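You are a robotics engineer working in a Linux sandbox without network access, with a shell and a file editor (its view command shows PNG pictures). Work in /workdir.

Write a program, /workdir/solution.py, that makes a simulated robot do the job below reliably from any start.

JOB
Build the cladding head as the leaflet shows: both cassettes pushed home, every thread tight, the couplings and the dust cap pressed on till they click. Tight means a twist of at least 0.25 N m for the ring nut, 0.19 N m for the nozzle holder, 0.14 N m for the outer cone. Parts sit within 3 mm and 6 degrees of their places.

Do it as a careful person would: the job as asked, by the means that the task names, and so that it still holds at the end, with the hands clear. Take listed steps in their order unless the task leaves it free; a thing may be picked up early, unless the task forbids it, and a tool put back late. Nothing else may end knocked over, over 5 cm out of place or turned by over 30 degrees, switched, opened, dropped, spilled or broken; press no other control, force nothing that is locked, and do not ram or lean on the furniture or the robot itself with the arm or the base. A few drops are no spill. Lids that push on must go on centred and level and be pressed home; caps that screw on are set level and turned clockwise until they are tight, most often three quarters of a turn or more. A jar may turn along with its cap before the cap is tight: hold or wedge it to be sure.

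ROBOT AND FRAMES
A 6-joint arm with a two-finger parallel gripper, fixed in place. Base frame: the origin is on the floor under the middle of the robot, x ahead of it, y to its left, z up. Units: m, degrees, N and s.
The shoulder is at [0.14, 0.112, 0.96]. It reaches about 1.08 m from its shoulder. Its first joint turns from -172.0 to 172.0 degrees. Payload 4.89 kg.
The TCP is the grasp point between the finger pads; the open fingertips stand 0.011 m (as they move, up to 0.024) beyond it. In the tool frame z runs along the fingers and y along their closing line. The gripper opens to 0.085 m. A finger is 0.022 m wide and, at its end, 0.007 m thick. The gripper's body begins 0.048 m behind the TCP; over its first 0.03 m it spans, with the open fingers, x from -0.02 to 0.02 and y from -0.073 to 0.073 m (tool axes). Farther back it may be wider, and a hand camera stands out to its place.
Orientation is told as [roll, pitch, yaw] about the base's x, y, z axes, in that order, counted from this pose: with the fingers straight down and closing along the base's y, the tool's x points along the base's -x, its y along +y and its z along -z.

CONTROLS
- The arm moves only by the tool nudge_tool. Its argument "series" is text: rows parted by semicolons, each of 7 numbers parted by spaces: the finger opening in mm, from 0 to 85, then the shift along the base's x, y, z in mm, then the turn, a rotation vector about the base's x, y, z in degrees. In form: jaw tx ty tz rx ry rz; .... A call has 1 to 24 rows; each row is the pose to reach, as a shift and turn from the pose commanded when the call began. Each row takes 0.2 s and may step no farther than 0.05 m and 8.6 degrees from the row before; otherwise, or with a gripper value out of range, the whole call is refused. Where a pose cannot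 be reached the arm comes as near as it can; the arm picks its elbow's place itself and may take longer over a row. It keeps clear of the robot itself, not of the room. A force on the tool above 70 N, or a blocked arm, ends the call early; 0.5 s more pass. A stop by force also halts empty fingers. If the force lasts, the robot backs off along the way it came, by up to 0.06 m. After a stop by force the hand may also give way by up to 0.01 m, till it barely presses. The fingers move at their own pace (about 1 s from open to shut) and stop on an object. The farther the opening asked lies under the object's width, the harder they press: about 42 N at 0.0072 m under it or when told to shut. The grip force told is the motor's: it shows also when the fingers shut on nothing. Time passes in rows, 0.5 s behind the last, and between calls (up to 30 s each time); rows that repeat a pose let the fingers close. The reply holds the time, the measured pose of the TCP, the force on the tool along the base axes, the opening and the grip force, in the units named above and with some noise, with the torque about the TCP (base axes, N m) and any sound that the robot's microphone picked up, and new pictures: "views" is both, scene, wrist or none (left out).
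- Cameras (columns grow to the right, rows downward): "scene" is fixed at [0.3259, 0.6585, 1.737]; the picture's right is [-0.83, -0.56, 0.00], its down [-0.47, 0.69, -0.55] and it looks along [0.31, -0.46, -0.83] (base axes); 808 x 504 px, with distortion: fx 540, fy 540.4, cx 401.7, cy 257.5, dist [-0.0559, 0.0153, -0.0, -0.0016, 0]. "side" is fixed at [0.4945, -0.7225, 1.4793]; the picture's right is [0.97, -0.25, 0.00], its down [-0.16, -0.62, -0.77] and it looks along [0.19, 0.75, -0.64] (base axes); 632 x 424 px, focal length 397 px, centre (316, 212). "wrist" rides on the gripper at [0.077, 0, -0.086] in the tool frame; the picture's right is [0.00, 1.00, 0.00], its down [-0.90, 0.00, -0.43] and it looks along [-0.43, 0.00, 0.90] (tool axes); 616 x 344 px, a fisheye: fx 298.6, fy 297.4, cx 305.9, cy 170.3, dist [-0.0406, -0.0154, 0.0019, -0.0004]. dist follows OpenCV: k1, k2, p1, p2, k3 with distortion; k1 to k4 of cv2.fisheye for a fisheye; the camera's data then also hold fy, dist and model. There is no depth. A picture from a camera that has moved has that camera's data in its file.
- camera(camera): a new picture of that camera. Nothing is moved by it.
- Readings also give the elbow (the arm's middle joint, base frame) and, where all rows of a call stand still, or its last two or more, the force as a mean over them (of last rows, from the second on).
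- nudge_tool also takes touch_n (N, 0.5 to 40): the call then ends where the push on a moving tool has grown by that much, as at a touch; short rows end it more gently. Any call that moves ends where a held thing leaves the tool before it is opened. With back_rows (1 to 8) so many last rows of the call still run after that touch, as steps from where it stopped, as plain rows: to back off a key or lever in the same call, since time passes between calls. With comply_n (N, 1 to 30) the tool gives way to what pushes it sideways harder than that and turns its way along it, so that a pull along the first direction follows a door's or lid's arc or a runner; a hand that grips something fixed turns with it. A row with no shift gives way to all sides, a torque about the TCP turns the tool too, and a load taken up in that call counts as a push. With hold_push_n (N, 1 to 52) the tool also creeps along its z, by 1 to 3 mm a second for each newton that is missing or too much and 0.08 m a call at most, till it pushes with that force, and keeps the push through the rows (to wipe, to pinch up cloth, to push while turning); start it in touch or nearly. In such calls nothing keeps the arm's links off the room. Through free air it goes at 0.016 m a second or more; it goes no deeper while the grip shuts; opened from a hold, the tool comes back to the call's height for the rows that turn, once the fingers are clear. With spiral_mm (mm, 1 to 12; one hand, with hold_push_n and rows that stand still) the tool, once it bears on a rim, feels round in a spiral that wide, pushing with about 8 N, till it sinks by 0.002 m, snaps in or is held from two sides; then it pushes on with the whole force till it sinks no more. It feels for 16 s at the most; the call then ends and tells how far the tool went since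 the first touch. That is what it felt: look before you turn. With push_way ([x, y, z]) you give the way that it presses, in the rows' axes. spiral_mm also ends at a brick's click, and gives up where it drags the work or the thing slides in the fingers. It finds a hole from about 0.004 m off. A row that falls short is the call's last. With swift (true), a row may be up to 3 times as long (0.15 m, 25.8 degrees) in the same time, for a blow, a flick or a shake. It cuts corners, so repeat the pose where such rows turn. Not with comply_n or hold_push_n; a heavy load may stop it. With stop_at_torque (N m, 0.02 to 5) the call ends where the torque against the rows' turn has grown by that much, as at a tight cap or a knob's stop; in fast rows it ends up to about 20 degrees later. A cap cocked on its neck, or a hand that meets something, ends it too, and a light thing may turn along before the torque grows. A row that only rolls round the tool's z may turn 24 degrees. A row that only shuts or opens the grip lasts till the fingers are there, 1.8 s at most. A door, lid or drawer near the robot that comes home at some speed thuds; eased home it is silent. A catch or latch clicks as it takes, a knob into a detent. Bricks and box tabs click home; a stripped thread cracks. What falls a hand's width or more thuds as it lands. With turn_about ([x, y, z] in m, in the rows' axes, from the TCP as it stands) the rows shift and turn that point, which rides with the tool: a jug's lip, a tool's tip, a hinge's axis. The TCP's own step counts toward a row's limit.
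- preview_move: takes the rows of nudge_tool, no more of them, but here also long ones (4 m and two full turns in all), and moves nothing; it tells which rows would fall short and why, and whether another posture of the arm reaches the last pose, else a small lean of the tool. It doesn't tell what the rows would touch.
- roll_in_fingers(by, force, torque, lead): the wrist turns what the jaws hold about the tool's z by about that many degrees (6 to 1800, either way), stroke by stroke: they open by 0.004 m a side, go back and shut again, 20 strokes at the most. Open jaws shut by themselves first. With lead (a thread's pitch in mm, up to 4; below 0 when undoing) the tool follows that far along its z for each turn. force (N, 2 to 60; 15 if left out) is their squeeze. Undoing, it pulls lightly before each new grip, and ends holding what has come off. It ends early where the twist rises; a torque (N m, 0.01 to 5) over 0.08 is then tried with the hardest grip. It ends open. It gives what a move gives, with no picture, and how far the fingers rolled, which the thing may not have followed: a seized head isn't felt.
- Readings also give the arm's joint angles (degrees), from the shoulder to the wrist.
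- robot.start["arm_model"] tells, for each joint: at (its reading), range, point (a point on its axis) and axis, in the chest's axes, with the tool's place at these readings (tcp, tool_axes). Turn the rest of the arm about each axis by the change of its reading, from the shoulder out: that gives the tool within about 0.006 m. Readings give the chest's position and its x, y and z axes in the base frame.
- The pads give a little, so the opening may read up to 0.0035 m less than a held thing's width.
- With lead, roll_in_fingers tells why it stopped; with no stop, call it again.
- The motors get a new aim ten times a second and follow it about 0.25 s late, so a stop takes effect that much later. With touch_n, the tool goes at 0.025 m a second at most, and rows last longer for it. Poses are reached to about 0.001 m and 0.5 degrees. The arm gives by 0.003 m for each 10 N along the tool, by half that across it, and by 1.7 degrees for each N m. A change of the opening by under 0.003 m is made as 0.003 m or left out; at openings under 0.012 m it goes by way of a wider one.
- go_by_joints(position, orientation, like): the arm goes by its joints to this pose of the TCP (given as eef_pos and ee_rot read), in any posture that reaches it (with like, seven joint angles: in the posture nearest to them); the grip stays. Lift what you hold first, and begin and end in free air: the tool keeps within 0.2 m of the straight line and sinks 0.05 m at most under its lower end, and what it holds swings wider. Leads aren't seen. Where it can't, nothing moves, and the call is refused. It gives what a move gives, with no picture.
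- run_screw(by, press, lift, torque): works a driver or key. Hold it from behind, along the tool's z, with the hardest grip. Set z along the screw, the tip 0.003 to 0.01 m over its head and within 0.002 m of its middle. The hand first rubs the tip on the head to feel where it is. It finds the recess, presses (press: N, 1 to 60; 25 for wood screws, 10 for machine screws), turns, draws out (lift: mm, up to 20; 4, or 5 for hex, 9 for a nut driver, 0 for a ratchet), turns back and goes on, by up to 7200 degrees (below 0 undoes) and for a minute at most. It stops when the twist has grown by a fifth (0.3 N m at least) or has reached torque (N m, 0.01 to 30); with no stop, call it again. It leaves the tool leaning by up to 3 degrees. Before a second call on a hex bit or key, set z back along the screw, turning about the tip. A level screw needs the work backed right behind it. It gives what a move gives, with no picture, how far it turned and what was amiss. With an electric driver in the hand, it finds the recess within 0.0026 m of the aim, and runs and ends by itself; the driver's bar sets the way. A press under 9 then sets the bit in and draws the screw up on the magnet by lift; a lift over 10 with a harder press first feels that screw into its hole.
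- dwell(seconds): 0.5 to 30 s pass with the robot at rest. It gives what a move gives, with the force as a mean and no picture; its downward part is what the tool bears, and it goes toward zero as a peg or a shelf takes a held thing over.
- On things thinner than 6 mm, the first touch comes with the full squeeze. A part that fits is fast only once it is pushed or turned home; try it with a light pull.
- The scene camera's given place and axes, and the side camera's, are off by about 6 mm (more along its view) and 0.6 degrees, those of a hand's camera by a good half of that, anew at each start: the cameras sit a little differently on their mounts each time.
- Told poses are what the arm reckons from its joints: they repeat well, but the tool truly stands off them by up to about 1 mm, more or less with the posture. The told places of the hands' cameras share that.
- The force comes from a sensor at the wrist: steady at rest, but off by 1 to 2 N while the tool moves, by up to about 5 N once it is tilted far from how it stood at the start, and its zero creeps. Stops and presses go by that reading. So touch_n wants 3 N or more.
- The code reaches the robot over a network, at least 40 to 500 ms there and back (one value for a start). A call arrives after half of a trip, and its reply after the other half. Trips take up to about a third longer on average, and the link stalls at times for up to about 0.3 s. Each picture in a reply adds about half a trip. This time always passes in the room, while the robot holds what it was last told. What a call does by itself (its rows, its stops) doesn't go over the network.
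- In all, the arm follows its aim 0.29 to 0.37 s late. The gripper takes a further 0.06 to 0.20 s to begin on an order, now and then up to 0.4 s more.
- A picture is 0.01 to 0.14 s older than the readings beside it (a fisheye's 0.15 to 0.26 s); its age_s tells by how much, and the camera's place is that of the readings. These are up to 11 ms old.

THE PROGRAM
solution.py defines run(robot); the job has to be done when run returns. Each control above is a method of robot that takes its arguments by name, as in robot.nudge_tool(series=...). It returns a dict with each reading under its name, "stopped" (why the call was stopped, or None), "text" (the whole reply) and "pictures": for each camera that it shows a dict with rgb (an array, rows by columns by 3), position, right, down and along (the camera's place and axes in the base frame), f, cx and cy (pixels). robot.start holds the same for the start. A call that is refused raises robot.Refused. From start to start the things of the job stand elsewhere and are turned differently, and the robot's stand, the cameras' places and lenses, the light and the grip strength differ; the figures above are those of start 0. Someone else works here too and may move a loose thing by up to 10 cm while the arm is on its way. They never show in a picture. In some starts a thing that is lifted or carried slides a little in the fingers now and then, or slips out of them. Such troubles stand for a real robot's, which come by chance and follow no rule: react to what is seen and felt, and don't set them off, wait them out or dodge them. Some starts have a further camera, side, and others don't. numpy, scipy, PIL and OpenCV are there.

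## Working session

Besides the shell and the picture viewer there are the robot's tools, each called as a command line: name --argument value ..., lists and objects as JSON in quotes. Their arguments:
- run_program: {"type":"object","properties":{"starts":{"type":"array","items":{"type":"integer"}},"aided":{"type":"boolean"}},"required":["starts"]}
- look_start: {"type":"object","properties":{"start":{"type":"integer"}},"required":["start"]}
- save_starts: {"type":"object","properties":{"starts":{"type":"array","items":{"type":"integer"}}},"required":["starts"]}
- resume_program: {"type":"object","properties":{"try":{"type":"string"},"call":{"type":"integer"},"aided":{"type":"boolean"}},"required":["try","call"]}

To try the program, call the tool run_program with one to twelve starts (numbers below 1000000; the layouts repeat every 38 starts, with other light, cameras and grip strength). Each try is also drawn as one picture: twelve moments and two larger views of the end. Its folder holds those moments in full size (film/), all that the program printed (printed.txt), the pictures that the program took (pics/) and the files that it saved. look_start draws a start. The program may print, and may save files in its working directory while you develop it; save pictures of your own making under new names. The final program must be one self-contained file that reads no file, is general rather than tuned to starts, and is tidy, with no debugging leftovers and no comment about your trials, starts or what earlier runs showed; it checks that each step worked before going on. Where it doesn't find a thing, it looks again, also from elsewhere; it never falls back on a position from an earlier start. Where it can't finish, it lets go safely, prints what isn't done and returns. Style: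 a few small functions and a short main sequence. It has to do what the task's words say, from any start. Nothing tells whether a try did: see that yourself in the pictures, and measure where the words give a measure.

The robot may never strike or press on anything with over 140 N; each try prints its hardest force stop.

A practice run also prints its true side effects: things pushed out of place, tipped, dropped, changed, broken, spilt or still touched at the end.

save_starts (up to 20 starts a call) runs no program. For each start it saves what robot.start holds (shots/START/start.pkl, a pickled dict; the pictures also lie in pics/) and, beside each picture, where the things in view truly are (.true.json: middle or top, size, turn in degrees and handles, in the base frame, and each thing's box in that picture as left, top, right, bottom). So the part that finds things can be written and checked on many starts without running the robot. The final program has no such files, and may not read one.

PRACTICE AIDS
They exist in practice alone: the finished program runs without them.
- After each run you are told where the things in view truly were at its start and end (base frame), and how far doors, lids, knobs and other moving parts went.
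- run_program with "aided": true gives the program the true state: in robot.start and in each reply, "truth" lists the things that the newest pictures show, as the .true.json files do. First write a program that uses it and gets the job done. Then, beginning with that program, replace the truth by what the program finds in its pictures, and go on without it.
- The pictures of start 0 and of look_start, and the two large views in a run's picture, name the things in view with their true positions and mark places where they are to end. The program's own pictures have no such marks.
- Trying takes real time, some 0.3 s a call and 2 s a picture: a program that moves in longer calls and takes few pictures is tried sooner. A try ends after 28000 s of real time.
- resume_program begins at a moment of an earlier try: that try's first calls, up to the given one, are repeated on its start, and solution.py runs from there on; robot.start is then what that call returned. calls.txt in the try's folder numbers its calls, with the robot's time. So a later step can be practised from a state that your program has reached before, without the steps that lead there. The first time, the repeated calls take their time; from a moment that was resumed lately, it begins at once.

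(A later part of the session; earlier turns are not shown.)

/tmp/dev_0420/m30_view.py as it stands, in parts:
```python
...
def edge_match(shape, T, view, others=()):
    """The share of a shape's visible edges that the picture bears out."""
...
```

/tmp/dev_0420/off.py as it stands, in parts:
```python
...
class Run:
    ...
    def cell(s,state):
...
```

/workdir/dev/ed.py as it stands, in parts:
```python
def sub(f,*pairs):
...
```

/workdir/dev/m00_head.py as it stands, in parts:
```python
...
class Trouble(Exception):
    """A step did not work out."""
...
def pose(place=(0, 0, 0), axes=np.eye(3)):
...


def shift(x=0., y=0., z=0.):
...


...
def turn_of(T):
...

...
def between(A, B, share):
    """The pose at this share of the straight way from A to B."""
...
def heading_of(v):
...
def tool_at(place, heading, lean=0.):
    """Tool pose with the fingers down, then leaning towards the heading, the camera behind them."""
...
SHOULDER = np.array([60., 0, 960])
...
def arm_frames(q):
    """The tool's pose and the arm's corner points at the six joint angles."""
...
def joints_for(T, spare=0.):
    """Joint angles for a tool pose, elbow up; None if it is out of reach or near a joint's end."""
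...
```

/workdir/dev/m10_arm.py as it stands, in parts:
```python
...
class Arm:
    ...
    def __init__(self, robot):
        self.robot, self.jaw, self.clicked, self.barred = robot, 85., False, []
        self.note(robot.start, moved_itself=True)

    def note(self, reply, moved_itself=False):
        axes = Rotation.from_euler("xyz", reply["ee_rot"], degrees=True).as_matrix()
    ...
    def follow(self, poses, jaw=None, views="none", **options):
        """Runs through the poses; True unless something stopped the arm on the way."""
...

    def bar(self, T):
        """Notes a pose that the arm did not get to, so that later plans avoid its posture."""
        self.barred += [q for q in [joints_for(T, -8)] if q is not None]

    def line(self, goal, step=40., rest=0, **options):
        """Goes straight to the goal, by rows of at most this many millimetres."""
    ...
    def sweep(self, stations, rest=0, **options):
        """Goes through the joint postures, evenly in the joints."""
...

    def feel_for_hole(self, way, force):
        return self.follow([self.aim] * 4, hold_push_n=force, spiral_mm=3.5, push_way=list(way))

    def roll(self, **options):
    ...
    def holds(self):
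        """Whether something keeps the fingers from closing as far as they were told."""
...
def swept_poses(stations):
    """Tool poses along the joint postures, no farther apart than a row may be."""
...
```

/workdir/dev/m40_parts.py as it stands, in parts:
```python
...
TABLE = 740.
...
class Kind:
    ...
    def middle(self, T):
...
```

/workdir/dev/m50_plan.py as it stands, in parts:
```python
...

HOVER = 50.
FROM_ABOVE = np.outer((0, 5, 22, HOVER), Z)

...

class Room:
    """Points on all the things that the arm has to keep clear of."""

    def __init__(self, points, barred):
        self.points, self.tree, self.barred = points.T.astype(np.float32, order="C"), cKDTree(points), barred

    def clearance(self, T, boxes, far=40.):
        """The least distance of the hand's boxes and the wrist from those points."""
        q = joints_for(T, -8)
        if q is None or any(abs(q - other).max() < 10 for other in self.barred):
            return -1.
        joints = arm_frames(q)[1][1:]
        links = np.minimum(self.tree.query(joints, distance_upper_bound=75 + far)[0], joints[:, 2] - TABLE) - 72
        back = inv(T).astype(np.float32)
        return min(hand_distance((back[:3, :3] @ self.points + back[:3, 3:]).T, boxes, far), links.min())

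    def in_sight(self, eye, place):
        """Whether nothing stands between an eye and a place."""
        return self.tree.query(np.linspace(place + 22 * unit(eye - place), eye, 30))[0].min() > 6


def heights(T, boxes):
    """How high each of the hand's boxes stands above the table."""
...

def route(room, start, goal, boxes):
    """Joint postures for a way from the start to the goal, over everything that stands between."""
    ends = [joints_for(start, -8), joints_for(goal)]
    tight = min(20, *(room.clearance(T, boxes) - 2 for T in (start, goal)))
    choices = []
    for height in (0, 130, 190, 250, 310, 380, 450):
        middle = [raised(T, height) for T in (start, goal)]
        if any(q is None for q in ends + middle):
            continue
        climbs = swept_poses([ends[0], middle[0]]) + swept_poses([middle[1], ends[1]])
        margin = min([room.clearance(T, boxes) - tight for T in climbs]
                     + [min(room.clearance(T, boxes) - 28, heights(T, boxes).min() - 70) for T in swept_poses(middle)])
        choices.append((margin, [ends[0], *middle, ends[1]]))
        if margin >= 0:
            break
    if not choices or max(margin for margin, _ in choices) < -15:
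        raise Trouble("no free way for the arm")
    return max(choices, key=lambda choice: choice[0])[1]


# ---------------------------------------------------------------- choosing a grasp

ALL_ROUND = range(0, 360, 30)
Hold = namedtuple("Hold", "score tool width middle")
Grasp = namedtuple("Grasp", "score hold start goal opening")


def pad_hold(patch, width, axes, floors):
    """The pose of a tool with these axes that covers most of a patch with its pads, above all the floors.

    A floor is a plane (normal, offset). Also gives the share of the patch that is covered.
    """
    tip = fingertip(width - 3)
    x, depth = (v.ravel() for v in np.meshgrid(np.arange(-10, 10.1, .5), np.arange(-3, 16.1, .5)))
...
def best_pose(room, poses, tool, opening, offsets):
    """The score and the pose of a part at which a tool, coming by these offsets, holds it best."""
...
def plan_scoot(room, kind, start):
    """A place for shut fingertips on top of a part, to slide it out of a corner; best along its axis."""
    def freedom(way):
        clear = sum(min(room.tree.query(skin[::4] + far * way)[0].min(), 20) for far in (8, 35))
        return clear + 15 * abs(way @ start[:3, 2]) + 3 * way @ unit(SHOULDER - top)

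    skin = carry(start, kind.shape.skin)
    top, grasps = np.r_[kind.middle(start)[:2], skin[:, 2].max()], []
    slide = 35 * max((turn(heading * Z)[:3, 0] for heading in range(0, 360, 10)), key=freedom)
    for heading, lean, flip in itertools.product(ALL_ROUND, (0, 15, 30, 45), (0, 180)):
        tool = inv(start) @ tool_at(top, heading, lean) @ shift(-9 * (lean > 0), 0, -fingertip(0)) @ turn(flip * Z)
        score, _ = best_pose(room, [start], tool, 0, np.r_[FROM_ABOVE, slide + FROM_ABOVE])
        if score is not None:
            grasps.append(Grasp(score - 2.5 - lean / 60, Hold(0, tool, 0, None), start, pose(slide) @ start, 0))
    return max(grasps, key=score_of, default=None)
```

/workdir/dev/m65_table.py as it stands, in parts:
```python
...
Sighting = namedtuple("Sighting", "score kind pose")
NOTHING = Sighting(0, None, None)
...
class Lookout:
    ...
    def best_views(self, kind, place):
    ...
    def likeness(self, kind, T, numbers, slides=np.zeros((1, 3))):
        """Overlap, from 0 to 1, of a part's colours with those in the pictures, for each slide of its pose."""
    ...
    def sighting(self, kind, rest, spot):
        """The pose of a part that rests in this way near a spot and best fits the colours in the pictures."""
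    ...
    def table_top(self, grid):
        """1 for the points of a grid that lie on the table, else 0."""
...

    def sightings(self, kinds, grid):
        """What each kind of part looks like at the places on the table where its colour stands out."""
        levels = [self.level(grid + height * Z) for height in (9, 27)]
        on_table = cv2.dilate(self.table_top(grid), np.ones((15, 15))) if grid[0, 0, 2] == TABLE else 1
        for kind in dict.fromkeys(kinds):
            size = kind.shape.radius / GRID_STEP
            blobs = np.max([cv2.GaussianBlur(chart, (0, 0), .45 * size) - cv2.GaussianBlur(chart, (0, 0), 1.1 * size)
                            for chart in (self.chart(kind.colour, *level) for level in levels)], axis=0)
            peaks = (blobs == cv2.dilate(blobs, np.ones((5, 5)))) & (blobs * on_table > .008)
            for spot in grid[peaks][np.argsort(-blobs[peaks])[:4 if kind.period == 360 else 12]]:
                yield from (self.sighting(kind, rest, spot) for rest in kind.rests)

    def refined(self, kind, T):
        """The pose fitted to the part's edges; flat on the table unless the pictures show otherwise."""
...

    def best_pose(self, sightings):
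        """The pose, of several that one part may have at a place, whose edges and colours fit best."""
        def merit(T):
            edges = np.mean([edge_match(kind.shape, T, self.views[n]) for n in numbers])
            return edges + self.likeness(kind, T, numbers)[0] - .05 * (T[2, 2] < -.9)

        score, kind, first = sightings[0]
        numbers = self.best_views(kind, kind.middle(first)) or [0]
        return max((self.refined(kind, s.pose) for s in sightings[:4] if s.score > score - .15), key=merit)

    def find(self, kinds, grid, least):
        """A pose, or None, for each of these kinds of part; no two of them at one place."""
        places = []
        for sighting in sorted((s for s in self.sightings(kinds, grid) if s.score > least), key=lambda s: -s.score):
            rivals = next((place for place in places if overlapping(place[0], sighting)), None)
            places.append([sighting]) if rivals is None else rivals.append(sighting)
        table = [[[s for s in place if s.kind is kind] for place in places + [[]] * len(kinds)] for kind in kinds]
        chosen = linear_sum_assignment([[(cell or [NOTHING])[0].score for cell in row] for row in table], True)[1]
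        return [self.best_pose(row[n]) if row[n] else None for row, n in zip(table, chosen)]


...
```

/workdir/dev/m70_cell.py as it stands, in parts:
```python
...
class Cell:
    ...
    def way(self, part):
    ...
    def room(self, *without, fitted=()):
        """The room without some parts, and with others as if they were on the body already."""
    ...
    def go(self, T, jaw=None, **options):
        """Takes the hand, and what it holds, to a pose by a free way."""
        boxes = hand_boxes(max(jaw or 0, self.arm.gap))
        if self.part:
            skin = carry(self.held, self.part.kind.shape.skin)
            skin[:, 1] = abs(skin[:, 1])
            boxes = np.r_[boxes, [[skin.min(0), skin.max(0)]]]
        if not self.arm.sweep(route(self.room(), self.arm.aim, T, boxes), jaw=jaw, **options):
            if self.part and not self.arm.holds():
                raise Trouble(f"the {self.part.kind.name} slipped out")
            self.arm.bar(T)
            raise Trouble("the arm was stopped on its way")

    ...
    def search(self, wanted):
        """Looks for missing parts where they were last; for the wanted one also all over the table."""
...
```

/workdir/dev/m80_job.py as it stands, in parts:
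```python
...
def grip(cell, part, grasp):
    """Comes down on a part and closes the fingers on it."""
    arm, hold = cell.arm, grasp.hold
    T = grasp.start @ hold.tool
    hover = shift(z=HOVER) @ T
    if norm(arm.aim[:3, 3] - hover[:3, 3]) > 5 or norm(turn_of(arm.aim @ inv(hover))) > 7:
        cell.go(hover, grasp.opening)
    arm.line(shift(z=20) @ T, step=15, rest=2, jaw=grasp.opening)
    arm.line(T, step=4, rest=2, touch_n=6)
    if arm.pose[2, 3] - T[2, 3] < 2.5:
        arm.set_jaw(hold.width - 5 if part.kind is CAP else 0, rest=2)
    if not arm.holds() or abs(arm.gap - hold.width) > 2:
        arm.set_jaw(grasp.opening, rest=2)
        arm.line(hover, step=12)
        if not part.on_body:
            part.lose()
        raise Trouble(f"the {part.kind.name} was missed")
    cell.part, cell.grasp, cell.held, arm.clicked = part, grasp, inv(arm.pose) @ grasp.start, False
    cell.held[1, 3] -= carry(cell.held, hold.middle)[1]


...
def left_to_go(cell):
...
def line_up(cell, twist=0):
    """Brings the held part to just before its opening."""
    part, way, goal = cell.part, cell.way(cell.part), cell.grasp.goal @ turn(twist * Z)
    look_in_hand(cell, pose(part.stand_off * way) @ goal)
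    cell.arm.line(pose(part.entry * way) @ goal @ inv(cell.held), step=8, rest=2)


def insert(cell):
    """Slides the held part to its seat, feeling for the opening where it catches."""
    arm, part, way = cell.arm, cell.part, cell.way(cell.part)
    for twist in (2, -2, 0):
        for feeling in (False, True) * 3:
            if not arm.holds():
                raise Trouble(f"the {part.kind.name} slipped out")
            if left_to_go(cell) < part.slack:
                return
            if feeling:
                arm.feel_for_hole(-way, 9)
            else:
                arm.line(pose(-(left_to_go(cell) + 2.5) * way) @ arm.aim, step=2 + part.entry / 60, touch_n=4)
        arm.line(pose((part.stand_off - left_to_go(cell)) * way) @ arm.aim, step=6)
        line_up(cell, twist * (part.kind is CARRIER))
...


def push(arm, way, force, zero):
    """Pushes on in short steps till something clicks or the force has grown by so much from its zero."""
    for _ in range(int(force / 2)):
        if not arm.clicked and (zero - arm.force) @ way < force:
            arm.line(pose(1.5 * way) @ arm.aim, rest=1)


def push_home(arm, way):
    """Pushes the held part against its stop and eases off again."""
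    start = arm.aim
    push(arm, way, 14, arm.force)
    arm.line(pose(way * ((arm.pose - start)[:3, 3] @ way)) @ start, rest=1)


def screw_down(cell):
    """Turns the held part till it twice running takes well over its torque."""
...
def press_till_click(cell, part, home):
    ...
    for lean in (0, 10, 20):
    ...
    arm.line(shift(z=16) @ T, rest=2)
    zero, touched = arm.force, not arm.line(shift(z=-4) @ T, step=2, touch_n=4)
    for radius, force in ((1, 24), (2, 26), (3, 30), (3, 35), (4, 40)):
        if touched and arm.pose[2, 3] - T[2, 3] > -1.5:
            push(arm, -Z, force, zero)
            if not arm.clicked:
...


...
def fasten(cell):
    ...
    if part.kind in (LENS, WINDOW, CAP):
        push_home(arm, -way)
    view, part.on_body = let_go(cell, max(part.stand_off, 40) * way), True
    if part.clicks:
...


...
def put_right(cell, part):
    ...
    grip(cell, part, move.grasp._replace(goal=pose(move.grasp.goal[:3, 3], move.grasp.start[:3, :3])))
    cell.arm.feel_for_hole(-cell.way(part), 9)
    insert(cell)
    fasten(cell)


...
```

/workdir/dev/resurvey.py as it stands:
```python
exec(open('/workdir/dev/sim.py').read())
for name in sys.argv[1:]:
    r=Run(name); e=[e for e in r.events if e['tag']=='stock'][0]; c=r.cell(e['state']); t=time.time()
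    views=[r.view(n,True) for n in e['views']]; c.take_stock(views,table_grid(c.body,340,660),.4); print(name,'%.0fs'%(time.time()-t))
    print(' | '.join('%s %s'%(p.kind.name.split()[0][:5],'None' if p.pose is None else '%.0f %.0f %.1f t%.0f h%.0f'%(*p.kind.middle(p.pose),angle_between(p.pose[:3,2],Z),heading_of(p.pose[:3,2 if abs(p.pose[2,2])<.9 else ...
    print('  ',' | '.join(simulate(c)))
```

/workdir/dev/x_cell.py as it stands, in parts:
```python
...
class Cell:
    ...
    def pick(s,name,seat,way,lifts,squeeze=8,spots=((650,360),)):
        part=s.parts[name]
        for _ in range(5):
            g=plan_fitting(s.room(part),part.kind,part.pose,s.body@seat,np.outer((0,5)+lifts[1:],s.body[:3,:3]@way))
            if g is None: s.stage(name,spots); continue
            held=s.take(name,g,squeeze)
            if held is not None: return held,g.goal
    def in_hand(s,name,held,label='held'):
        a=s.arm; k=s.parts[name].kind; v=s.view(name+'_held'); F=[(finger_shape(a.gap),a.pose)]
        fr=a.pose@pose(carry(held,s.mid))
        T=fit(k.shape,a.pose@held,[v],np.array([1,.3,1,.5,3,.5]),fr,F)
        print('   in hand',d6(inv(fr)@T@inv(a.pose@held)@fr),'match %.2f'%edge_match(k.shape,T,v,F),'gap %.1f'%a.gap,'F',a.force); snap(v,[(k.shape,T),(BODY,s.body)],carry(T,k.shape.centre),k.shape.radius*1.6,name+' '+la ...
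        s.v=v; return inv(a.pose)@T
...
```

```bash
cd /workdir; cat > dev/pstat.py <<'E'
import sys,glob,re
for d in sorted(sum((glob.glob(f'/workdir/runs/{p}') for p in sys.argv[1].split(',')),[])):
    L=open(d+'/trace.txt').read().split('\n'); out=[]
    for i,l in enumerate(L):
        if 'heard: snap' in l and 'gap 0.0' in l:
            j=i
            while 'touch_n' not in L[j]: j-=1
            z=lambda l:float(re.search(r'p \[ *\S+ +\S+ +([\d.]+)',l).group(1)); F=lambda l:[float(x) for x in re.search(r'F \[(.*?)\]',l).group(1).split()]
            out.append('n%d F%.0f dz%.1f%s'%(i-j,F(L[i-1])[2]-F(L[j-1])[2],z(L[j])-z(l),'!'*('70 N' in l)))
    print(d[-11:],' | '.join(out))
E
python3 dev/pstat.py '023*'; grep -h "PLAN.*\(SCOOT\|DRAW\)" runs/023*/trace.txt | cut -c1-160; awk '/== 2/,/== 3/' runs/023_start6/trace.txt | grep -v "^       \[" | cut -c1-170;  awk '/== 12/,/== 13/' runs/023_start6/trace.txt | cut -c1-200 | head -40
```

```text
/023_start1 n8 F17 dz5.2 | n8 F18 dz5.5 | n8 F18 dz5.1
023_start30 n8 F17 dz5.2 | n8 F18 dz5.1 | n13 F27 dz6.3
023_start33 n7 F16 dz5.4 | n7 F16 dz5.3 | n8 F17 dz5.5
023_start36 n15 F31 dz6.8! | n13 F29 dz5.4 | n8 F18 dz5.3
023_start37 n8 F16 dz5.4 | n9 F19 dz4.8 | n8 F17 dz5.0
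/023_start6 n11 F24 dz5.4 | n10 F24 dz5.6 | n8 F18 dz5.1
== 2 red coupling call 84 t 270
 PLAN 0.3s red coupling seat 0.05 0.05 45d 45u w 16 open 30 from (634 -235 747.9 t90 h112)
  confirm red coupling [ 0.56 -0.41  0.  ] [0.  0.  0.5] match 0.75 like 0.59
  in hand [-0.49  0.1   0.34  0.01 -0.59  0.01] match 0.70 
   left 14.0 [ 0.78  0.25 14.03  0.21  0.11  0.09]
      ![94] nudge touch_n=4 p [790.4 379.5 840.4] gap 15.6/0.00 g 32 F [-0.3  0.3  0. ] stopped in row 6: touch
   left 6.9 [0.18 0.22 6.9  0.21 0.21 0.19]
      ![95] nudge hold_push_n=9 spiral_mm=3.5 p [790.7 379.4 832.1] gap 15.6/0.00 g 33 F [-1.3 -0.7  2.3] the tool went since the first touch: [0.0005, -0.0004, -0.0056] 
   left -0.7 [ 1.73  0.41 -0.7  -1.18 -1.94  2.69]
      ![100] nudge touch_n=4 p [794.8 362.9 862.3] gap 0.0/0.00 g 27 F [ 0.1 -0.3  0.7] stopped in row 9: touch
      ![111] nudge  p [795.1 362.7 856.9] gap 0.0/0.00 g 23 F [-4.9 -1.8 18.6] heard: snap
== 3 blue coupling call 112 t 333
== 12 inner cone call 280 t 1066
 PLAN 0.6s inner cone seat 0.50 0.50 0d 0d w 16 open 30 from (675 -4 758.2 t0 h-0)
       [281] nudge  p [674.4  -4.3 822.3] gap 30.4/30.0 g 0 F [-0.7 -0.5  0.5] 
  confirm inner cone [ 0.28  0.55 -0.  ] [-0. -0. -0.] match 0.69 like 0.78
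       [282] nudge  p [674.9  -3.5 791.8] gap 30.4/30.0 g 0 F [ 0.  -0.3  0.8] 
       [283] nudge touch_n=6 p [674.9  -3.6 772.5] gap 30.4/30.0 g 0 F [ 0.2 -0.4  0. ] 
       [284] nudge  p [674.8  -3.6 772.6] gap 16.0/0.00 g 33 F [ 0.3 -0.1  0.1] 
       [285] nudge  p [675.   -3.3 779.1] gap 16.0/0.00 g 33 F [-0.4  0.2 -0.3] 
       [286] nudge  p [675.5  -3.7 821.9] gap 16.0/0.00 g 33 F [-0.1 -0.4 -0.2] 
      ![287] nudge  p [749.8 138.5 996.4] gap 0.0/0.00 g 24 F [-0.7 -0.3  0.2] heard: thud | stopped in row 9: the held thing left the tool; the commanded pose is now the measured one
  TROUBLE Trouble('the inner cone slipped out')
  LOST inner cone recover
       [288] nudge  p [749.8 138.8 996.5] gap 22.6/23.0 g 0 F [-0.5 -0.5 -0.1] 
       [289] nudge  p [723.  183.3 924.8] gap 84.6/85.0 g 0 F [0.3 0.  0.4] 
       [290] nudge  p [699.  127.8 924.9] gap 84.6/85.0 g 0 F [-0.4  0.5 -0.1] 
       [291] nudge  p [741.9  86.9 924.8] gap 84.6/85.0 g 0 F [-0.8  0.4 -0.2] 
  STOCK of 3 views rack (775 -30 750.0 t0 h0)
  SEARCHED inner cone (755 84 747.0 t106 h-17)
 PLAN 1.2s inner cone SET_ASIDE (585 190 747.0 t106 h-115) -1.14 0.39 10d 10d w 36 open 50 from (755 84 747.0 t106 h-17)
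       [292] nudge  p [756.1  86.7 816.9] gap 50.7/50.5 g 0 F [-0.7  0.4 -0.1] 
  confirm inner cone [ 0.16  0.47 -0.  ] [ 0.    0.   -2.26] match 0.61 like 0.73
       [293] nudge  p [756.5  86.4 786.1] gap 50.7/50.5 g 0 F [0.  0.9 0.5] 
       [294] nudge touch_n=6 p [755.3  86.6 766.9] gap 50.7/50.5 g 0 F [0.3 0.3 0. ] 
       [295] nudge  p [756.8  86.1 774.4] gap 25.4/0.00 g 32 F [-3.3  0.2 15.9] 
       [296] nudge  p [758.   85.4 779.7] gap 50.3/50.5 g 0 F [ 0.1  0.5 -0.9] 
       [297] nudge  p [756.7  87.6 816.3] gap 50.3/50.5 g 0 F [ 0.4  0.9 -0.1] 
  LOST inner cone grip
  TROUBLE Trouble('the inner cone was missed')
       [298] nudge  p [732.5 131.3 924.6] gap 85.0/85.0 g 0 F [0.1 0.2 0.5] 
       [299] nudge  p [703.9  78.7 924.8] gap 85.0/85.0 g 0 F [0.5 0.  0.4] 
       [300] nudge  p [743.5  33.8 924.1] gap 85.0/85.0 g 0 F [0.1 0.4 0.2] 
  STOCK of 3 views rack (775 -30 750.0 t0 h0)
  SEARCHED inner cone (760 84 747.0 t106 h-2)
 PLAN 1.1s inner cone SET_ASIDE (585 190 747.0 t106 h-115) -1.14 0.53 0u 0d w 36 open 50 from (760 84 747.0 t106 h-2)
       [301] nudge  p [760.3  85.1 816. ] gap 50.3/50.5 g 0 F [-0.1 -0.5  0.4] 
  confirm inner cone [0.8  0.45 0.  ] [ 0.   -0.    1.87] match 0.55 like 0.79
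       [302] nudge  p [761.3  84.5 785. ] gap 50.3/50.5 g 0 F [0.1 0.4 0.1] 
       [303] nudge touch_n=6 p [760.8  84.7 765.1] gap 50.3/50.5 g 0 F [ 0.  -0.2  0.2] 
       [304] nudge  p [760.9  84.7 765.3] gap 36.3/0.00 g 33 F [ 0.  -0.2  0.4] 
       [305] nudge  p [760.9  84.5 773.5] gap 36.3/0.00 g 33 F [-0.5 -0.6 -0.3] 
```

```bash
cd /workdir; python3 - <<'E'
exec(open('/workdir/dev/ed.py').read())
sub('m10_arm.py','''        self.note(robot.start, moved_itself=True)
''','''        self.note(robot.start, moved_itself=True)
        self.tare()
''','''    def bar(self, T):''','''    def tare(self):
        self.zero = self.force

    def load(self):
        return self.force - self.zero

    def relax(self):
        """Gives way to what pushes on the hand, so that nothing springs when the fingers open."""
        for _ in range(5):
            if norm(self.load()) > 2.5:
                self.line(pose(.35 * self.load()) @ self.aim, rest=1)
        self.aim = self.pose

    def push(self, way, force):
        """Pushes on in short steps till something clicks or pushes back with this force."""
        for _ in range(int(force / 2)):
            if not self.clicked and -self.load() @ way < force:
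                self.line(pose(1.5 * way) @ self.aim, rest=1)

    def bar(self, T):''','''        return self.follow([self.aim] * 4, hold_push_n=force, spiral_mm=3.5, push_way=list(way))
''','''        self.follow([self.aim] * 4, hold_push_n=9, spiral_mm=3.5, push_way=list(way))
        self.relax()
''',"def feel_for_hole(self, way, force):","def feel_for_hole(self, way):")
sub('m50_plan.py','''        joints = arm_frames(q)[1][1:]
        links = np.minimum(self.tree.query(joints, distance_upper_bound=75 + far)[0], joints[:, 2] - TABLE) - 72
''','''        spine = link_points(q)
        links = np.minimum(self.tree.query(spine, distance_upper_bound=LINK_RADIUS + far)[0], spine[:, 2] - TABLE)
''',"boxes, far), links.min())","boxes, far), links.min() - LINK_RADIUS)","the hand's boxes and the wrist from","the hand's boxes and the arm's links from",
'''class Room:''','''def link_points(q):
    """Points along the middle of the forearm and the wrist."""
    T, corners = arm_frames(q)
    corners = np.r_[corners, [T[:3, 3]]]
    shares = (.4, .55, .7, .85), (-.15, .25, .6, 1), (-.2, .5, 1), (-.08, .2)
    return np.vstack([a + np.outer(share, b - a) for a, b, share in zip(corners, corners[1:], shares)])


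class Room:''',"HOVER = 50.\n","HOVER, CARRYING_HEIGHT, LINK_RADIUS = 50., 60., 52.\n",
'''def route(room, start, goal, boxes):
    """Joint postures for a way from the start to the goal, over everything that stands between."""
    ends = [joints_for(start, -8), joints_for(goal)]
    tight = min(20, *(room.clearance(T, boxes) - 2 for T in (start, goal)))
    choices = []
''','''def route(room, start, goal, boxes):
    """Joint postures for a way to the goal over all that stands between, and the room that it has to spare."""
    ends, choices = [joints_for(start, -8), joints_for(goal)], [(-np.inf, None)]
    tight = min(20, *(room.clearance(T, boxes) - 2 for T in (start, goal)))
    if norm((goal - start)[:3, 3]) < 90 and norm(turn_of(goal @ inv(start))) < 25 and all(q is not None for q in ends):
        if all(room.clearance(T, boxes) > tight for T in swept_poses(ends)):
            return 0, ends
''','''    if not choices or max(margin for margin, _ in choices) < -15:
        raise Trouble("no free way for the arm")
    return max(choices, key=lambda choice: choice[0])[1]
''','''    return max(choices, key=lambda choice: choice[0])


def carrying_route(room, start, goal, boxes):
    """Like route, but unhurried and just over the table for as much of the way as is free there."""
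    ends, low = [joints_for(start, -8), joints_for(goal)], []
    if heights(start, boxes).min() < CARRYING_HEIGHT and all(q is not None for q in ends):
        level = (shift(z=CARRYING_HEIGHT - heights(T, boxes).min()) @ T
                 for T in (arm_frames(q)[0] for q in np.linspace(*ends, 23)))
        low = list(itertools.takewhile(lambda T: room.clearance(T, boxes) > 15, level))
    for count in range(len(low), 0, -2):
        margin, stations = route(room, low[count - 1], goal, boxes)
        if margin >= 0:
            return margin, [ends[0], *(joints_for(T, -8) for T in low[:count - 1]), *stations]
    return route(room, start, goal, boxes)
''',"for heading, lean, flip in itertools.product(ALL_ROUND, (0, 15, 30, 45), (0, 180)):\n        tool = inv(start) @ tool_at(top, heading, lean) @",
"headings = heading_of(top - SHOULDER) + np.arange(0, 360, 15)\n    for heading, lean, flip in itertools.product(headings, (0, 15, 30, 40), (0, 180)):\n        tool = inv(start) @ tool_at(top, heading, lean) @")
sub('m70_cell.py','''        if not self.arm.sweep(route(self.room(), self.arm.aim, T, boxes), jaw=jaw, **options):
''','''        margin, stations = (carrying_route if self.part else route)(self.room(), self.arm.aim, T, boxes)
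        if margin < -15:
            self.arm.bar(T)
            raise Trouble("no free way for the arm")
        if not self.arm.sweep(stations, jaw=jaw, **options):
''')
sub('m65_table.py','''        on_table = cv2.dilate(self.table_top(grid), np.ones((15, 15))) if grid[0, 0, 2] == TABLE else 1
''','''        on_table = self.table_top(grid) if grid[0, 0, 2] == TABLE else np.ones(grid.shape[:2], np.uint8)
        ground = cKDTree(grid[on_table > 0, :2])
''',"(blobs * on_table > .008)","(blobs * cv2.dilate(on_table, np.ones((9, 9))) > .008)",
'''                yield from (self.sighting(kind, rest, spot) for rest in kind.rests)
''','''                for sighting in (self.sighting(kind, rest, spot) for rest in kind.rests):
                    if sighting.score > least and ground.query(kind.middle(sighting.pose)[:2])[0] < 8:
                        yield self.rated(kind, self.refined(kind, sighting.pose), sighting.score)
''',"def sightings(self, kinds, grid):","def sightings(self, kinds, grid, least):",
'''    def best_pose(self, sightings):
        """The pose, of several that one part may have at a place, whose edges and colours fit best."""
        def merit(T):
            edges = np.mean([edge_match(kind.shape, T, self.views[n]) for n in numbers])
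            return edges + self.likeness(kind, T, numbers)[0] - .05 * (T[2, 2] < -.9)

        score, kind, first = sightings[0]
        numbers = self.best_views(kind, kind.middle(first)) or [0]
        return max((self.refined(kind, s.pose) for s in sightings[:4] if s.score > score - .15), key=merit)
''','''    def rated(self, kind, T):
        """A sighting scored by its colours and its edges together."""
        numbers = self.best_views(kind, kind.middle(T)) or [0]
        edges = np.mean([edge_match(kind.shape, T, self.views[n]) for n in numbers])
        return Sighting(.6 * self.likeness(kind, T, numbers)[0] + .4 * edges - .025 * (T[2, 2] < -.9), kind, T)
''',"self.refined(kind, sighting.pose), sighting.score)","self.refined(kind, sighting.pose))",
'''        for sighting in sorted((s for s in self.sightings(kinds, grid) if s.score > least), key=lambda s: -s.score):
''','''        for sighting in sorted((s for s in self.sightings(kinds, grid, least) if s.score > least), key=score_of)[::-1]:
''','''        table = [[[s for s in place if s.kind is kind] for place in places + [[]] * len(kinds)] for kind in kinds]
        chosen = linear_sum_assignment([[(cell or [NOTHING])[0].score for cell in row] for row in table], True)[1]
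        return [self.best_pose(row[n]) if row[n] else None for row, n in zip(table, chosen)]
''','''        places += [[]] * len(kinds)
        table = [[next((s for s in place if s.kind is kind), NOTHING) for place in places] for kind in kinds]
        chosen = linear_sum_assignment([[s.score for s in row] for row in table], maximize=True)[1]
        return [row[n].pose for row, n in zip(table, chosen)]
''')
sub('m80_job.py','''    arm.line(T, step=4, rest=2, touch_n=6)
''','''    arm.tare()
    arm.line(T, step=4, rest=2, touch_n=6)
''','''    cell.arm.line(pose(part.entry * way) @ goal @ inv(cell.held), step=8, rest=2)
''','''    cell.arm.line(pose(part.entry * way) @ goal @ inv(cell.held), step=8, rest=2)
    cell.arm.tare()
''','''        for feeling in (False, True) * 3:
            if not arm.holds():
                raise Trouble(f"the {part.kind.name} slipped out")
            if left_to_go(cell) < part.slack:
                return
            if feeling:
                arm.feel_for_hole(-way, 9)
            else:
                arm.line(pose(-(left_to_go(cell) + 2.5) * way) @ arm.aim, step=2 + part.entry / 60, touch_n=4)
''','''        for _ in range(5):
            before = left_to_go(cell)
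            arm.line(pose(-(before + 2.5) * way) @ arm.aim, step=2 + part.entry / 60, touch_n=4)
            if arm.holds() and left_to_go(cell) > max(part.slack, before - 2):
                arm.feel_for_hole(-way)
            if not arm.holds():
                raise Trouble(f"the {part.kind.name} slipped out")
            if left_to_go(cell) < part.slack:
                return arm.relax()
''','''def push(arm, way, force, zero):
    """Pushes on in short steps till something clicks or the force has grown by so much from its zero."""
    for _ in range(int(force / 2)):
        if not arm.clicked and (zero - arm.force) @ way < force:
            arm.line(pose(1.5 * way) @ arm.aim, rest=1)


def push_home(arm, way):
    """Pushes the held part against its stop and eases off again."""
    start = arm.aim
    push(arm, way, 14, arm.force)
    arm.line(pose(way * ((arm.pose - start)[:3, 3] @ way)) @ start, rest=1)


''','',"        push_home(arm, -way)\n","        arm.push(-way, 15)\n        arm.relax()\n",
'''    zero, touched = arm.force, not arm.line(shift(z=-4) @ T, step=2, touch_n=4)
    for radius, force in ((1, 24), (2, 26), (3, 30), (3, 35), (4, 40)):
''','''    arm.tare()
    touched = not arm.line(shift(z=-4) @ T, step=2, touch_n=4)
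    for radius, force in ((2, 20), (3, 22), (3, 25), (4, 28), (4, 33), (4, 38)):
''',"push(arm, -Z, force, zero)","arm.push(-Z, force)","cell.arm.feel_for_hole(-cell.way(part), 9)\n    insert(cell)","insert(cell)")
E
export OMP_NUM_THREADS=1; python3 dev/resurvey.py 023_start36 023_start6 & python3 dev/resurvey.py 023_start37 023_start33; wait
```

```text
023_start36 25s
lens 845 294 747.5 t0 h-31 | windo 867 -23 747.5 t0 h-93 | red 590 39 747.9 t90 h-22 | blue 800 -2 747.9 t90 h-134 | green 791 151 750.2 t102 h-42 | insul 524 506 745.0 t0 h0 | cooli 885 570 751.0 t0 h0 | space 641 396 745.0 t0 h-1 | jet 645 586 754.9 t0 h18 | gas 775 481 745.0 t0 h0 | ring 571 399 747.0 t0 h1 | nozzl 606 248 754.0 t0 h-0 | inner 636 -82 758.2 t0 h-0 | outer 819 -129 751.6 t110 h121 | powde 626 -17 763.7 t0 h-0 | powde 870 209 763.7 t0 h-0 | powde 806 -67 747.1 t90 h2 | powde 564 -67 763.7 t0 h0 | dust 511 56 746.9 t0 h0
   STAGE nozzle 1.2 0u/0u | STAGE blue 0.7 15d/15d | STAGE outer 0.4 45d/53u | jet -0.6 20u/60d
023_start6 25s
lens 818 440 747.5 t0 h148 | windo 603 396 747.5 t0 h39 | red 709 240 750.2 t102 h140 | blue 722 148 747.9 t90 h-93 | green 555 156 747.9 t90 h108 | insul 625 231 745.0 t0 h0 | cooli 891 255 751.0 t0 h0 | space 558 712 745.0 t0 h-0 | jet 694 620 754.9 t0 h-2 | gas 875 351 745.0 t0 h-0 | ring 592 576 747.0 t0 h-0 | nozzl 546 94 754.0 t0 h-0 | inner 675 -4 758.2 t0 h-0 | outer 843 134 751.6 t110 h-76 | powde 921 116 763.7 t0 h0 | powde 538 -115 763.7 t0 h0 | powde 578 27 763.8 t0 h0 | powde 998 -98 763.7 t0 h-0 | dust 913 52 746.9 t0 h-0
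   STAGE lens 0.2 20d/20d | STAGE red -0.5 22d/10d | STAGE outer -0.7 50d/60u
023_start37 24s
lens 727 455 747.5 t0 h99 | windo 841 83 747.5 t0 h-6 | red 970 -75 747.9 t90 h13 | blue 930 65 747.9 t90 h29 | green 977 -17 747.9 t90 h-125 | insul 603 538 745.0 t0 h0 | cooli 688 609 751.0 t0 h-0 | space 718 722 745.0 t0 h0 | jet 864 457 754.9 t0 h0 | gas 945 563 745.0 t0 h-0 | ring 639 283 747.0 t0 h0 | nozzl 623 401 754.0 t0 h-0 | inner 927 -3 758.3 t0 h0 | outer 722 352 751.6 t110 h-80 | powde 914 241 763.8 t0 h0 | powde 731 217 763.8 t0 h-0 | powde 980 54 763.8 t0 h-0 | powde 713 106 763.7 t0 h0 | dust 810 -260 746.9 t0 h0
   STAGE red 1.0 10d/10d | STAGE blue 1.1 0d/0d | FAIL no way to get hold of the gas diffuser | STAGE outer 1.1 0d/0u | STAGE outer -0.6 50d/60u
023_start33 23s
lens 531 597 747.5 t0 h43 | windo 737 226 747.5 t0 h163 | red 817 112 747.9 t90 h152 | blue 725 -29 747.9 t90 h-102 | green 857 10 747.9 t90 h-13 | insul 478 525 745.0 t0 h-0 | cooli 483 408 751.0 t0 h-1 | space 412 457 745.0 t0 h-0 | jet 324 538 754.9 t0 h-2 | gas 553 360 745.0 t0 h0 | ring 705 491 747.0 t0 h0 | nozzl 616 310 754.0 t0 h-1 | inner 794 32 758.2 t0 h-0 | outer 884 322 751.6 t110 h-160 | powde 715 136 763.8 t0 h-0 | powde 780 71 763.7 t0 h-0 | powde 795 342 763.7 t0 h0 | powde 716 54 763.8 t0 h0 | dust 646 51 746.9 t0 h0
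   STAGE nozzle 0.8 20d/20d | STAGE red 0.1 15u/15u | green -0.6 20u/70d | STAGE outer -0.6 50d/60u
```

```bash
cd /workdir; ls; ls dev; wc -l dev/m*.py; ls runs | tail -20
```

```text
dev
pics
runs
shots
solution.py
start0
v
M0.npy
ba0.py
base0.py
bodies.pkl
cal.pkl
cstat.py
e1.py
e2.py
e3.py
ed.py
m00_head.py
m10_arm.py
m20_mesh.py
m30_view.py
m40_parts.py
m50_plan.py
m60_find.py
m65_table.py
m70_cell.py
m80_job.py
mk.sh
mkd.sh
mkf.sh
off.py
old
pstat.py
resurvey.py
sheet.py
sim.py
tools.py
truth.py
x1.py
x2.py
x3.py
x4.py
x5.py
x6.py
x7.py
x8.py
x_cell.py
x_common.py
x_debug.py
x_patches.py
  139 dev/m00_head.py
  105 dev/m10_arm.py
  100 dev/m20_mesh.py
  116 dev/m30_view.py
  136 dev/m40_parts.py
  286 dev/m50_plan.py
   47 dev/m60_find.py
  235 dev/m65_table.py
  233 dev/m70_cell.py
  425 dev/m80_job.py
 1822 total
018_start30
018_start4
018_start6
019_start1
020_start1
020_start15
020_start18
020_start24
020_start28
020_start30
021_start18
021_start30
021_start6
022_start1
023_start1
023_start30
023_start33
023_start36
023_start37
023_start6
```

```bash
cd /workdir/dev; cat m00_head.py m10_arm.py
```

```text
"""Builds the cladding head in the order of its leaflet.

Lengths are in millimetres, angles in degrees, poses are 4x4 matrices in the base frame.
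"""
import itertools
import re
from collections import namedtuple
from contextlib import suppress

import cv2
import numpy as np
from numpy.linalg import inv, norm
from scipy.ndimage import gaussian_filter1d
from scipy.optimize import linear_sum_assignment
from scipy.spatial import cKDTree
from scipy.spatial.transform import Rotation

X, Y, Z = np.eye(3)


class Trouble(Exception):
    """A step did not work out."""


class Changed(Trouble):
    """Things were not where the plan had them; they have been noted, and a new plan is due."""


class DeadEnd(Trouble):
    """Trying again would not help."""


# ---------------------------------------------------------------- geometry

def unit(v):
    v = np.asarray(v, float)
    return v / (norm(v, axis=-1, keepdims=True) + 1e-12)


def pose(place=(0, 0, 0), axes=np.eye(3)):
    T = np.eye(4)
    T[:3, :3], T[:3, 3] = axes, place
    return T


def shift(x=0., y=0., z=0.):
    return pose((x, y, z))


def turn(vector):
    return pose(axes=Rotation.from_rotvec(np.asarray(vector, float), degrees=True).as_matrix())


def turn_of(T):
    return Rotation.from_matrix(T[:3, :3]).as_rotvec(degrees=True)


def carry(T, points):
    return np.asarray(points) @ T[:3, :3].T + T[:3, 3]


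def nudged(T, step):
    """T after a small shift and turn, both in its own axes."""
    return T @ pose(step[:3]) @ turn(step[3:6])


def between(A, B, share):
    """The pose at this share of the straight way from A to B."""
    T = turn(share * turn_of(B @ inv(A))) @ A
    T[:3, 3] = A[:3, 3] + share * (B[:3, 3] - A[:3, 3])
    return T


def angle_between(a, b):
    return np.degrees(np.arccos(np.clip(unit(a) @ unit(b), -1, 1)))


def heading_of(v):
    return np.degrees(np.arctan2(v[1], v[0]))


def wrapped(angle, period=360):
    return (angle + period / 2) % period - period / 2


DOWN = turn(180 * Y)


def tool_at(place, heading, lean=0.):
    """Tool pose with the fingers down, then leaning towards the heading, the camera behind them."""
    return pose(place) @ turn(heading * Z) @ turn(-lean * Y) @ DOWN


# ---------------------------------------------------------------- kinematics

SHOULDER = np.array([60., 0, 960])
UPPER_ARM, FOREARM, SIDESTEP, WRIST_LINK, HAND_LINK = 425., 392., 134., 100., 242.
JOINT_RANGE = np.array([[-100, 165], [-90, 107], [14, 158], [-60, 255], [22, 146], [-171, 171]])


def arm_frames(q):
    """The tool's pose and the arm's corner points at the six joint angles."""
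    out, side = turn(q[0] * Z)[:3, :2].T

    def ray(angle):
        return out * np.sin(np.radians(angle)) + Z * np.cos(np.radians(angle))

    pitch = q[1] + q[2] - q[3]
    elbow = SHOULDER + UPPER_ARM * ray(q[1])
    fore = elbow + FOREARM * ray(q[1] + q[2])
    wrist = fore + SIDESTEP * side
    knuckle = wrist + WRIST_LINK * ray(pitch + 90)
    T = turn(q[0] * Z) @ turn(pitch * Y) @ turn((90 - q[4]) * X) @ DOWN @ turn(q[5] * Z)
    T[:3, 3] = knuckle + HAND_LINK * T[:3, 2]
    return T, np.array([elbow, fore, wrist, knuckle])


def joints_for(T, spare=0.):
    """Joint angles for a tool pose, elbow up; None if it is out of reach or near a joint's end."""
    x_axis, z_axis = T[:3, 0], T[:3, 2]
    knuckle = T[:3, 3] - HAND_LINK * z_axis - SHOULDER
    span = np.hypot(*knuckle[:2])
    if span < 2 * SIDESTEP:
        return None
    base = np.arctan2(knuckle[1], knuckle[0]) - np.arcsin(SIDESTEP / span)
    out, side = np.array([np.cos(base), np.sin(base), 0]), np.array([-np.sin(base), np.cos(base), 0])
    link = unit(np.cross(z_axis, side))
    wrist = knuckle - WRIST_LINK * link
    r, z = wrist @ out, wrist[2]
    bend = (r * r + z * z - UPPER_ARM ** 2 - FOREARM ** 2) / (2 * UPPER_ARM * FOREARM)
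    if abs(bend) >= 1:
        return None
    elbow = np.arccos(bend)
    upper = np.arctan2(r, z) - np.arctan2(FOREARM * np.sin(elbow), UPPER_ARM + FOREARM * bend)
    pitch = np.arctan2(-link[2], link @ out)
    roll = np.arctan2(x_axis @ np.cross(link, z_axis), -x_axis @ link)
    q = np.degrees([base, upper, elbow, upper + elbow - pitch, np.arccos(z_axis @ side), roll])
    inside = (q > JOINT_RANGE[:, 0] + spare) & (q < JOINT_RANGE[:, 1] - spare)
    return q if inside.all() else None


# ---------------------------------------------------------------- moving the arm

class Arm:
    """Sends rows to the robot and keeps its last readings."""

    def __init__(self, robot):
        self.robot, self.jaw, self.clicked, self.barred = robot, 85., False, []
        self.note(robot.start, moved_itself=True)
        self.tare()

    def note(self, reply, moved_itself=False):
        axes = Rotation.from_euler("xyz", reply["ee_rot"], degrees=True).as_matrix()
        self.reply = reply
        self.pose = pose(1000 * np.array(reply["eef_pos"]), axes) @ DOWN
        self.joints = np.delete(reply["joint angles"], 2)
        self.force = np.array(reply["wrist_force"])
        self.gap = 1000 * reply["finger_gap"]
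        self.clicked |= bool(re.search("heard:.*(snap|click)", reply.get("text", "")))
        if moved_itself:
            self.aim = self.pose
        return reply

    def follow(self, poses, jaw=None, views="none", **options):
        """Runs through the poses; True unless something stopped the arm on the way."""
        self.jaw = self.jaw if jaw is None else float(np.clip(jaw, 0, 85))
        poses = list(poses)
        while poses:
            goal = poses[-1]
            steps = [np.r_[T[:3, 3] - self.aim[:3, 3], turn_of(T @ inv(self.aim))] for T in poses[:24]]
            count = 1
            while count < len(steps) and norm(steps[count][3:] - steps[count - 1][3:]) < 8.5:
                count += 1
            rows = "; ".join(" ".join(f"{v:.3f}" for v in (self.jaw, *step)) for step in steps[:count])
            self.aim, poses = poses[count - 1], poses[count:]
            reply = self.robot.nudge_tool(series=rows, views="none" if poses else views, **options)
            if "out of reach" in reply["text"]:
                self.bar(goal)
            cut_short = bool(reply["stopped"]) or "out of reach" in reply["text"]
            at_rest = count > 2 and np.allclose(steps[count - 3], steps[count - 1])
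            self.note(reply, cut_short or at_rest or "hold_push_n" in options or "comply_n" in options)
            if cut_short:
                return False
        return True

    def tare(self):
        self.zero = self.force

    def load(self):
        return self.force - self.zero

    def relax(self):
        """Gives way to what pushes on the hand, so that nothing springs when the fingers open."""
        for _ in range(5):
            if norm(self.load()) > 2.5:
                self.line(pose(.35 * self.load()) @ self.aim, rest=1)
        self.aim = self.pose

    def push(self, way, force):
        """Pushes on in short steps till something clicks or pushes back with this force."""
        for _ in range(int(force / 2)):
            if not self.clicked and -self.load() @ way < force:
                self.line(pose(1.5 * way) @ self.aim, rest=1)

    def bar(self, T):
        """Notes a pose that the arm did not get to, so that later plans avoid its posture."""
        self.barred += [q for q in [joints_for(T, -8)] if q is not None]

    def line(self, goal, step=40., rest=0, **options):
        """Goes straight to the goal, by rows of at most this many millimetres."""
        far = max(norm(goal[:3, 3] - self.aim[:3, 3]) / step, norm(turn_of(goal @ inv(self.aim))) / 8)
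        shares = np.linspace(0, 1, int(np.ceil(far)) + 1)[1:] if far else [1.]
        return self.follow([between(self.aim, goal, s) for s in shares] + [goal] * rest, **options)

    def sweep(self, stations, rest=0, **options):
        """Goes through the joint postures, evenly in the joints."""
        return self.follow(swept_poses(stations) + [arm_frames(stations[-1])[0]] * rest, **options)

    def set_jaw(self, jaw, rest=1, **options):
        return self.follow([self.aim] * rest, jaw, **options)

    def feel_for_hole(self, way):
        self.follow([self.aim] * 4, hold_push_n=9, spiral_mm=3.5, push_way=list(way))
        self.relax()

    def roll(self, **options):
        return self.note(self.robot.roll_in_fingers(**options), moved_itself=True)

    def holds(self):
        """Whether something keeps the fingers from closing as far as they were told."""
        return self.gap > self.jaw + 2


def swept_poses(stations):
    """Tool poses along the joint postures, no farther apart than a row may be."""
    poses = []
    for a, b in zip(stations, stations[1:]):
        for count in itertools.count(max(1, int(np.abs(b - a).max() / 8))):
            leg = [arm_frames(a + s * (b - a))[0] for s in np.linspace(0, 1, count + 1)]
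            if all(norm(B[:3, 3] - A[:3, 3]) < 44 and norm(turn_of(B @ inv(A))) < 7.6
                   for A, B in zip(leg, leg[1:])):
                break
        poses += leg[1:]
    return poses
```

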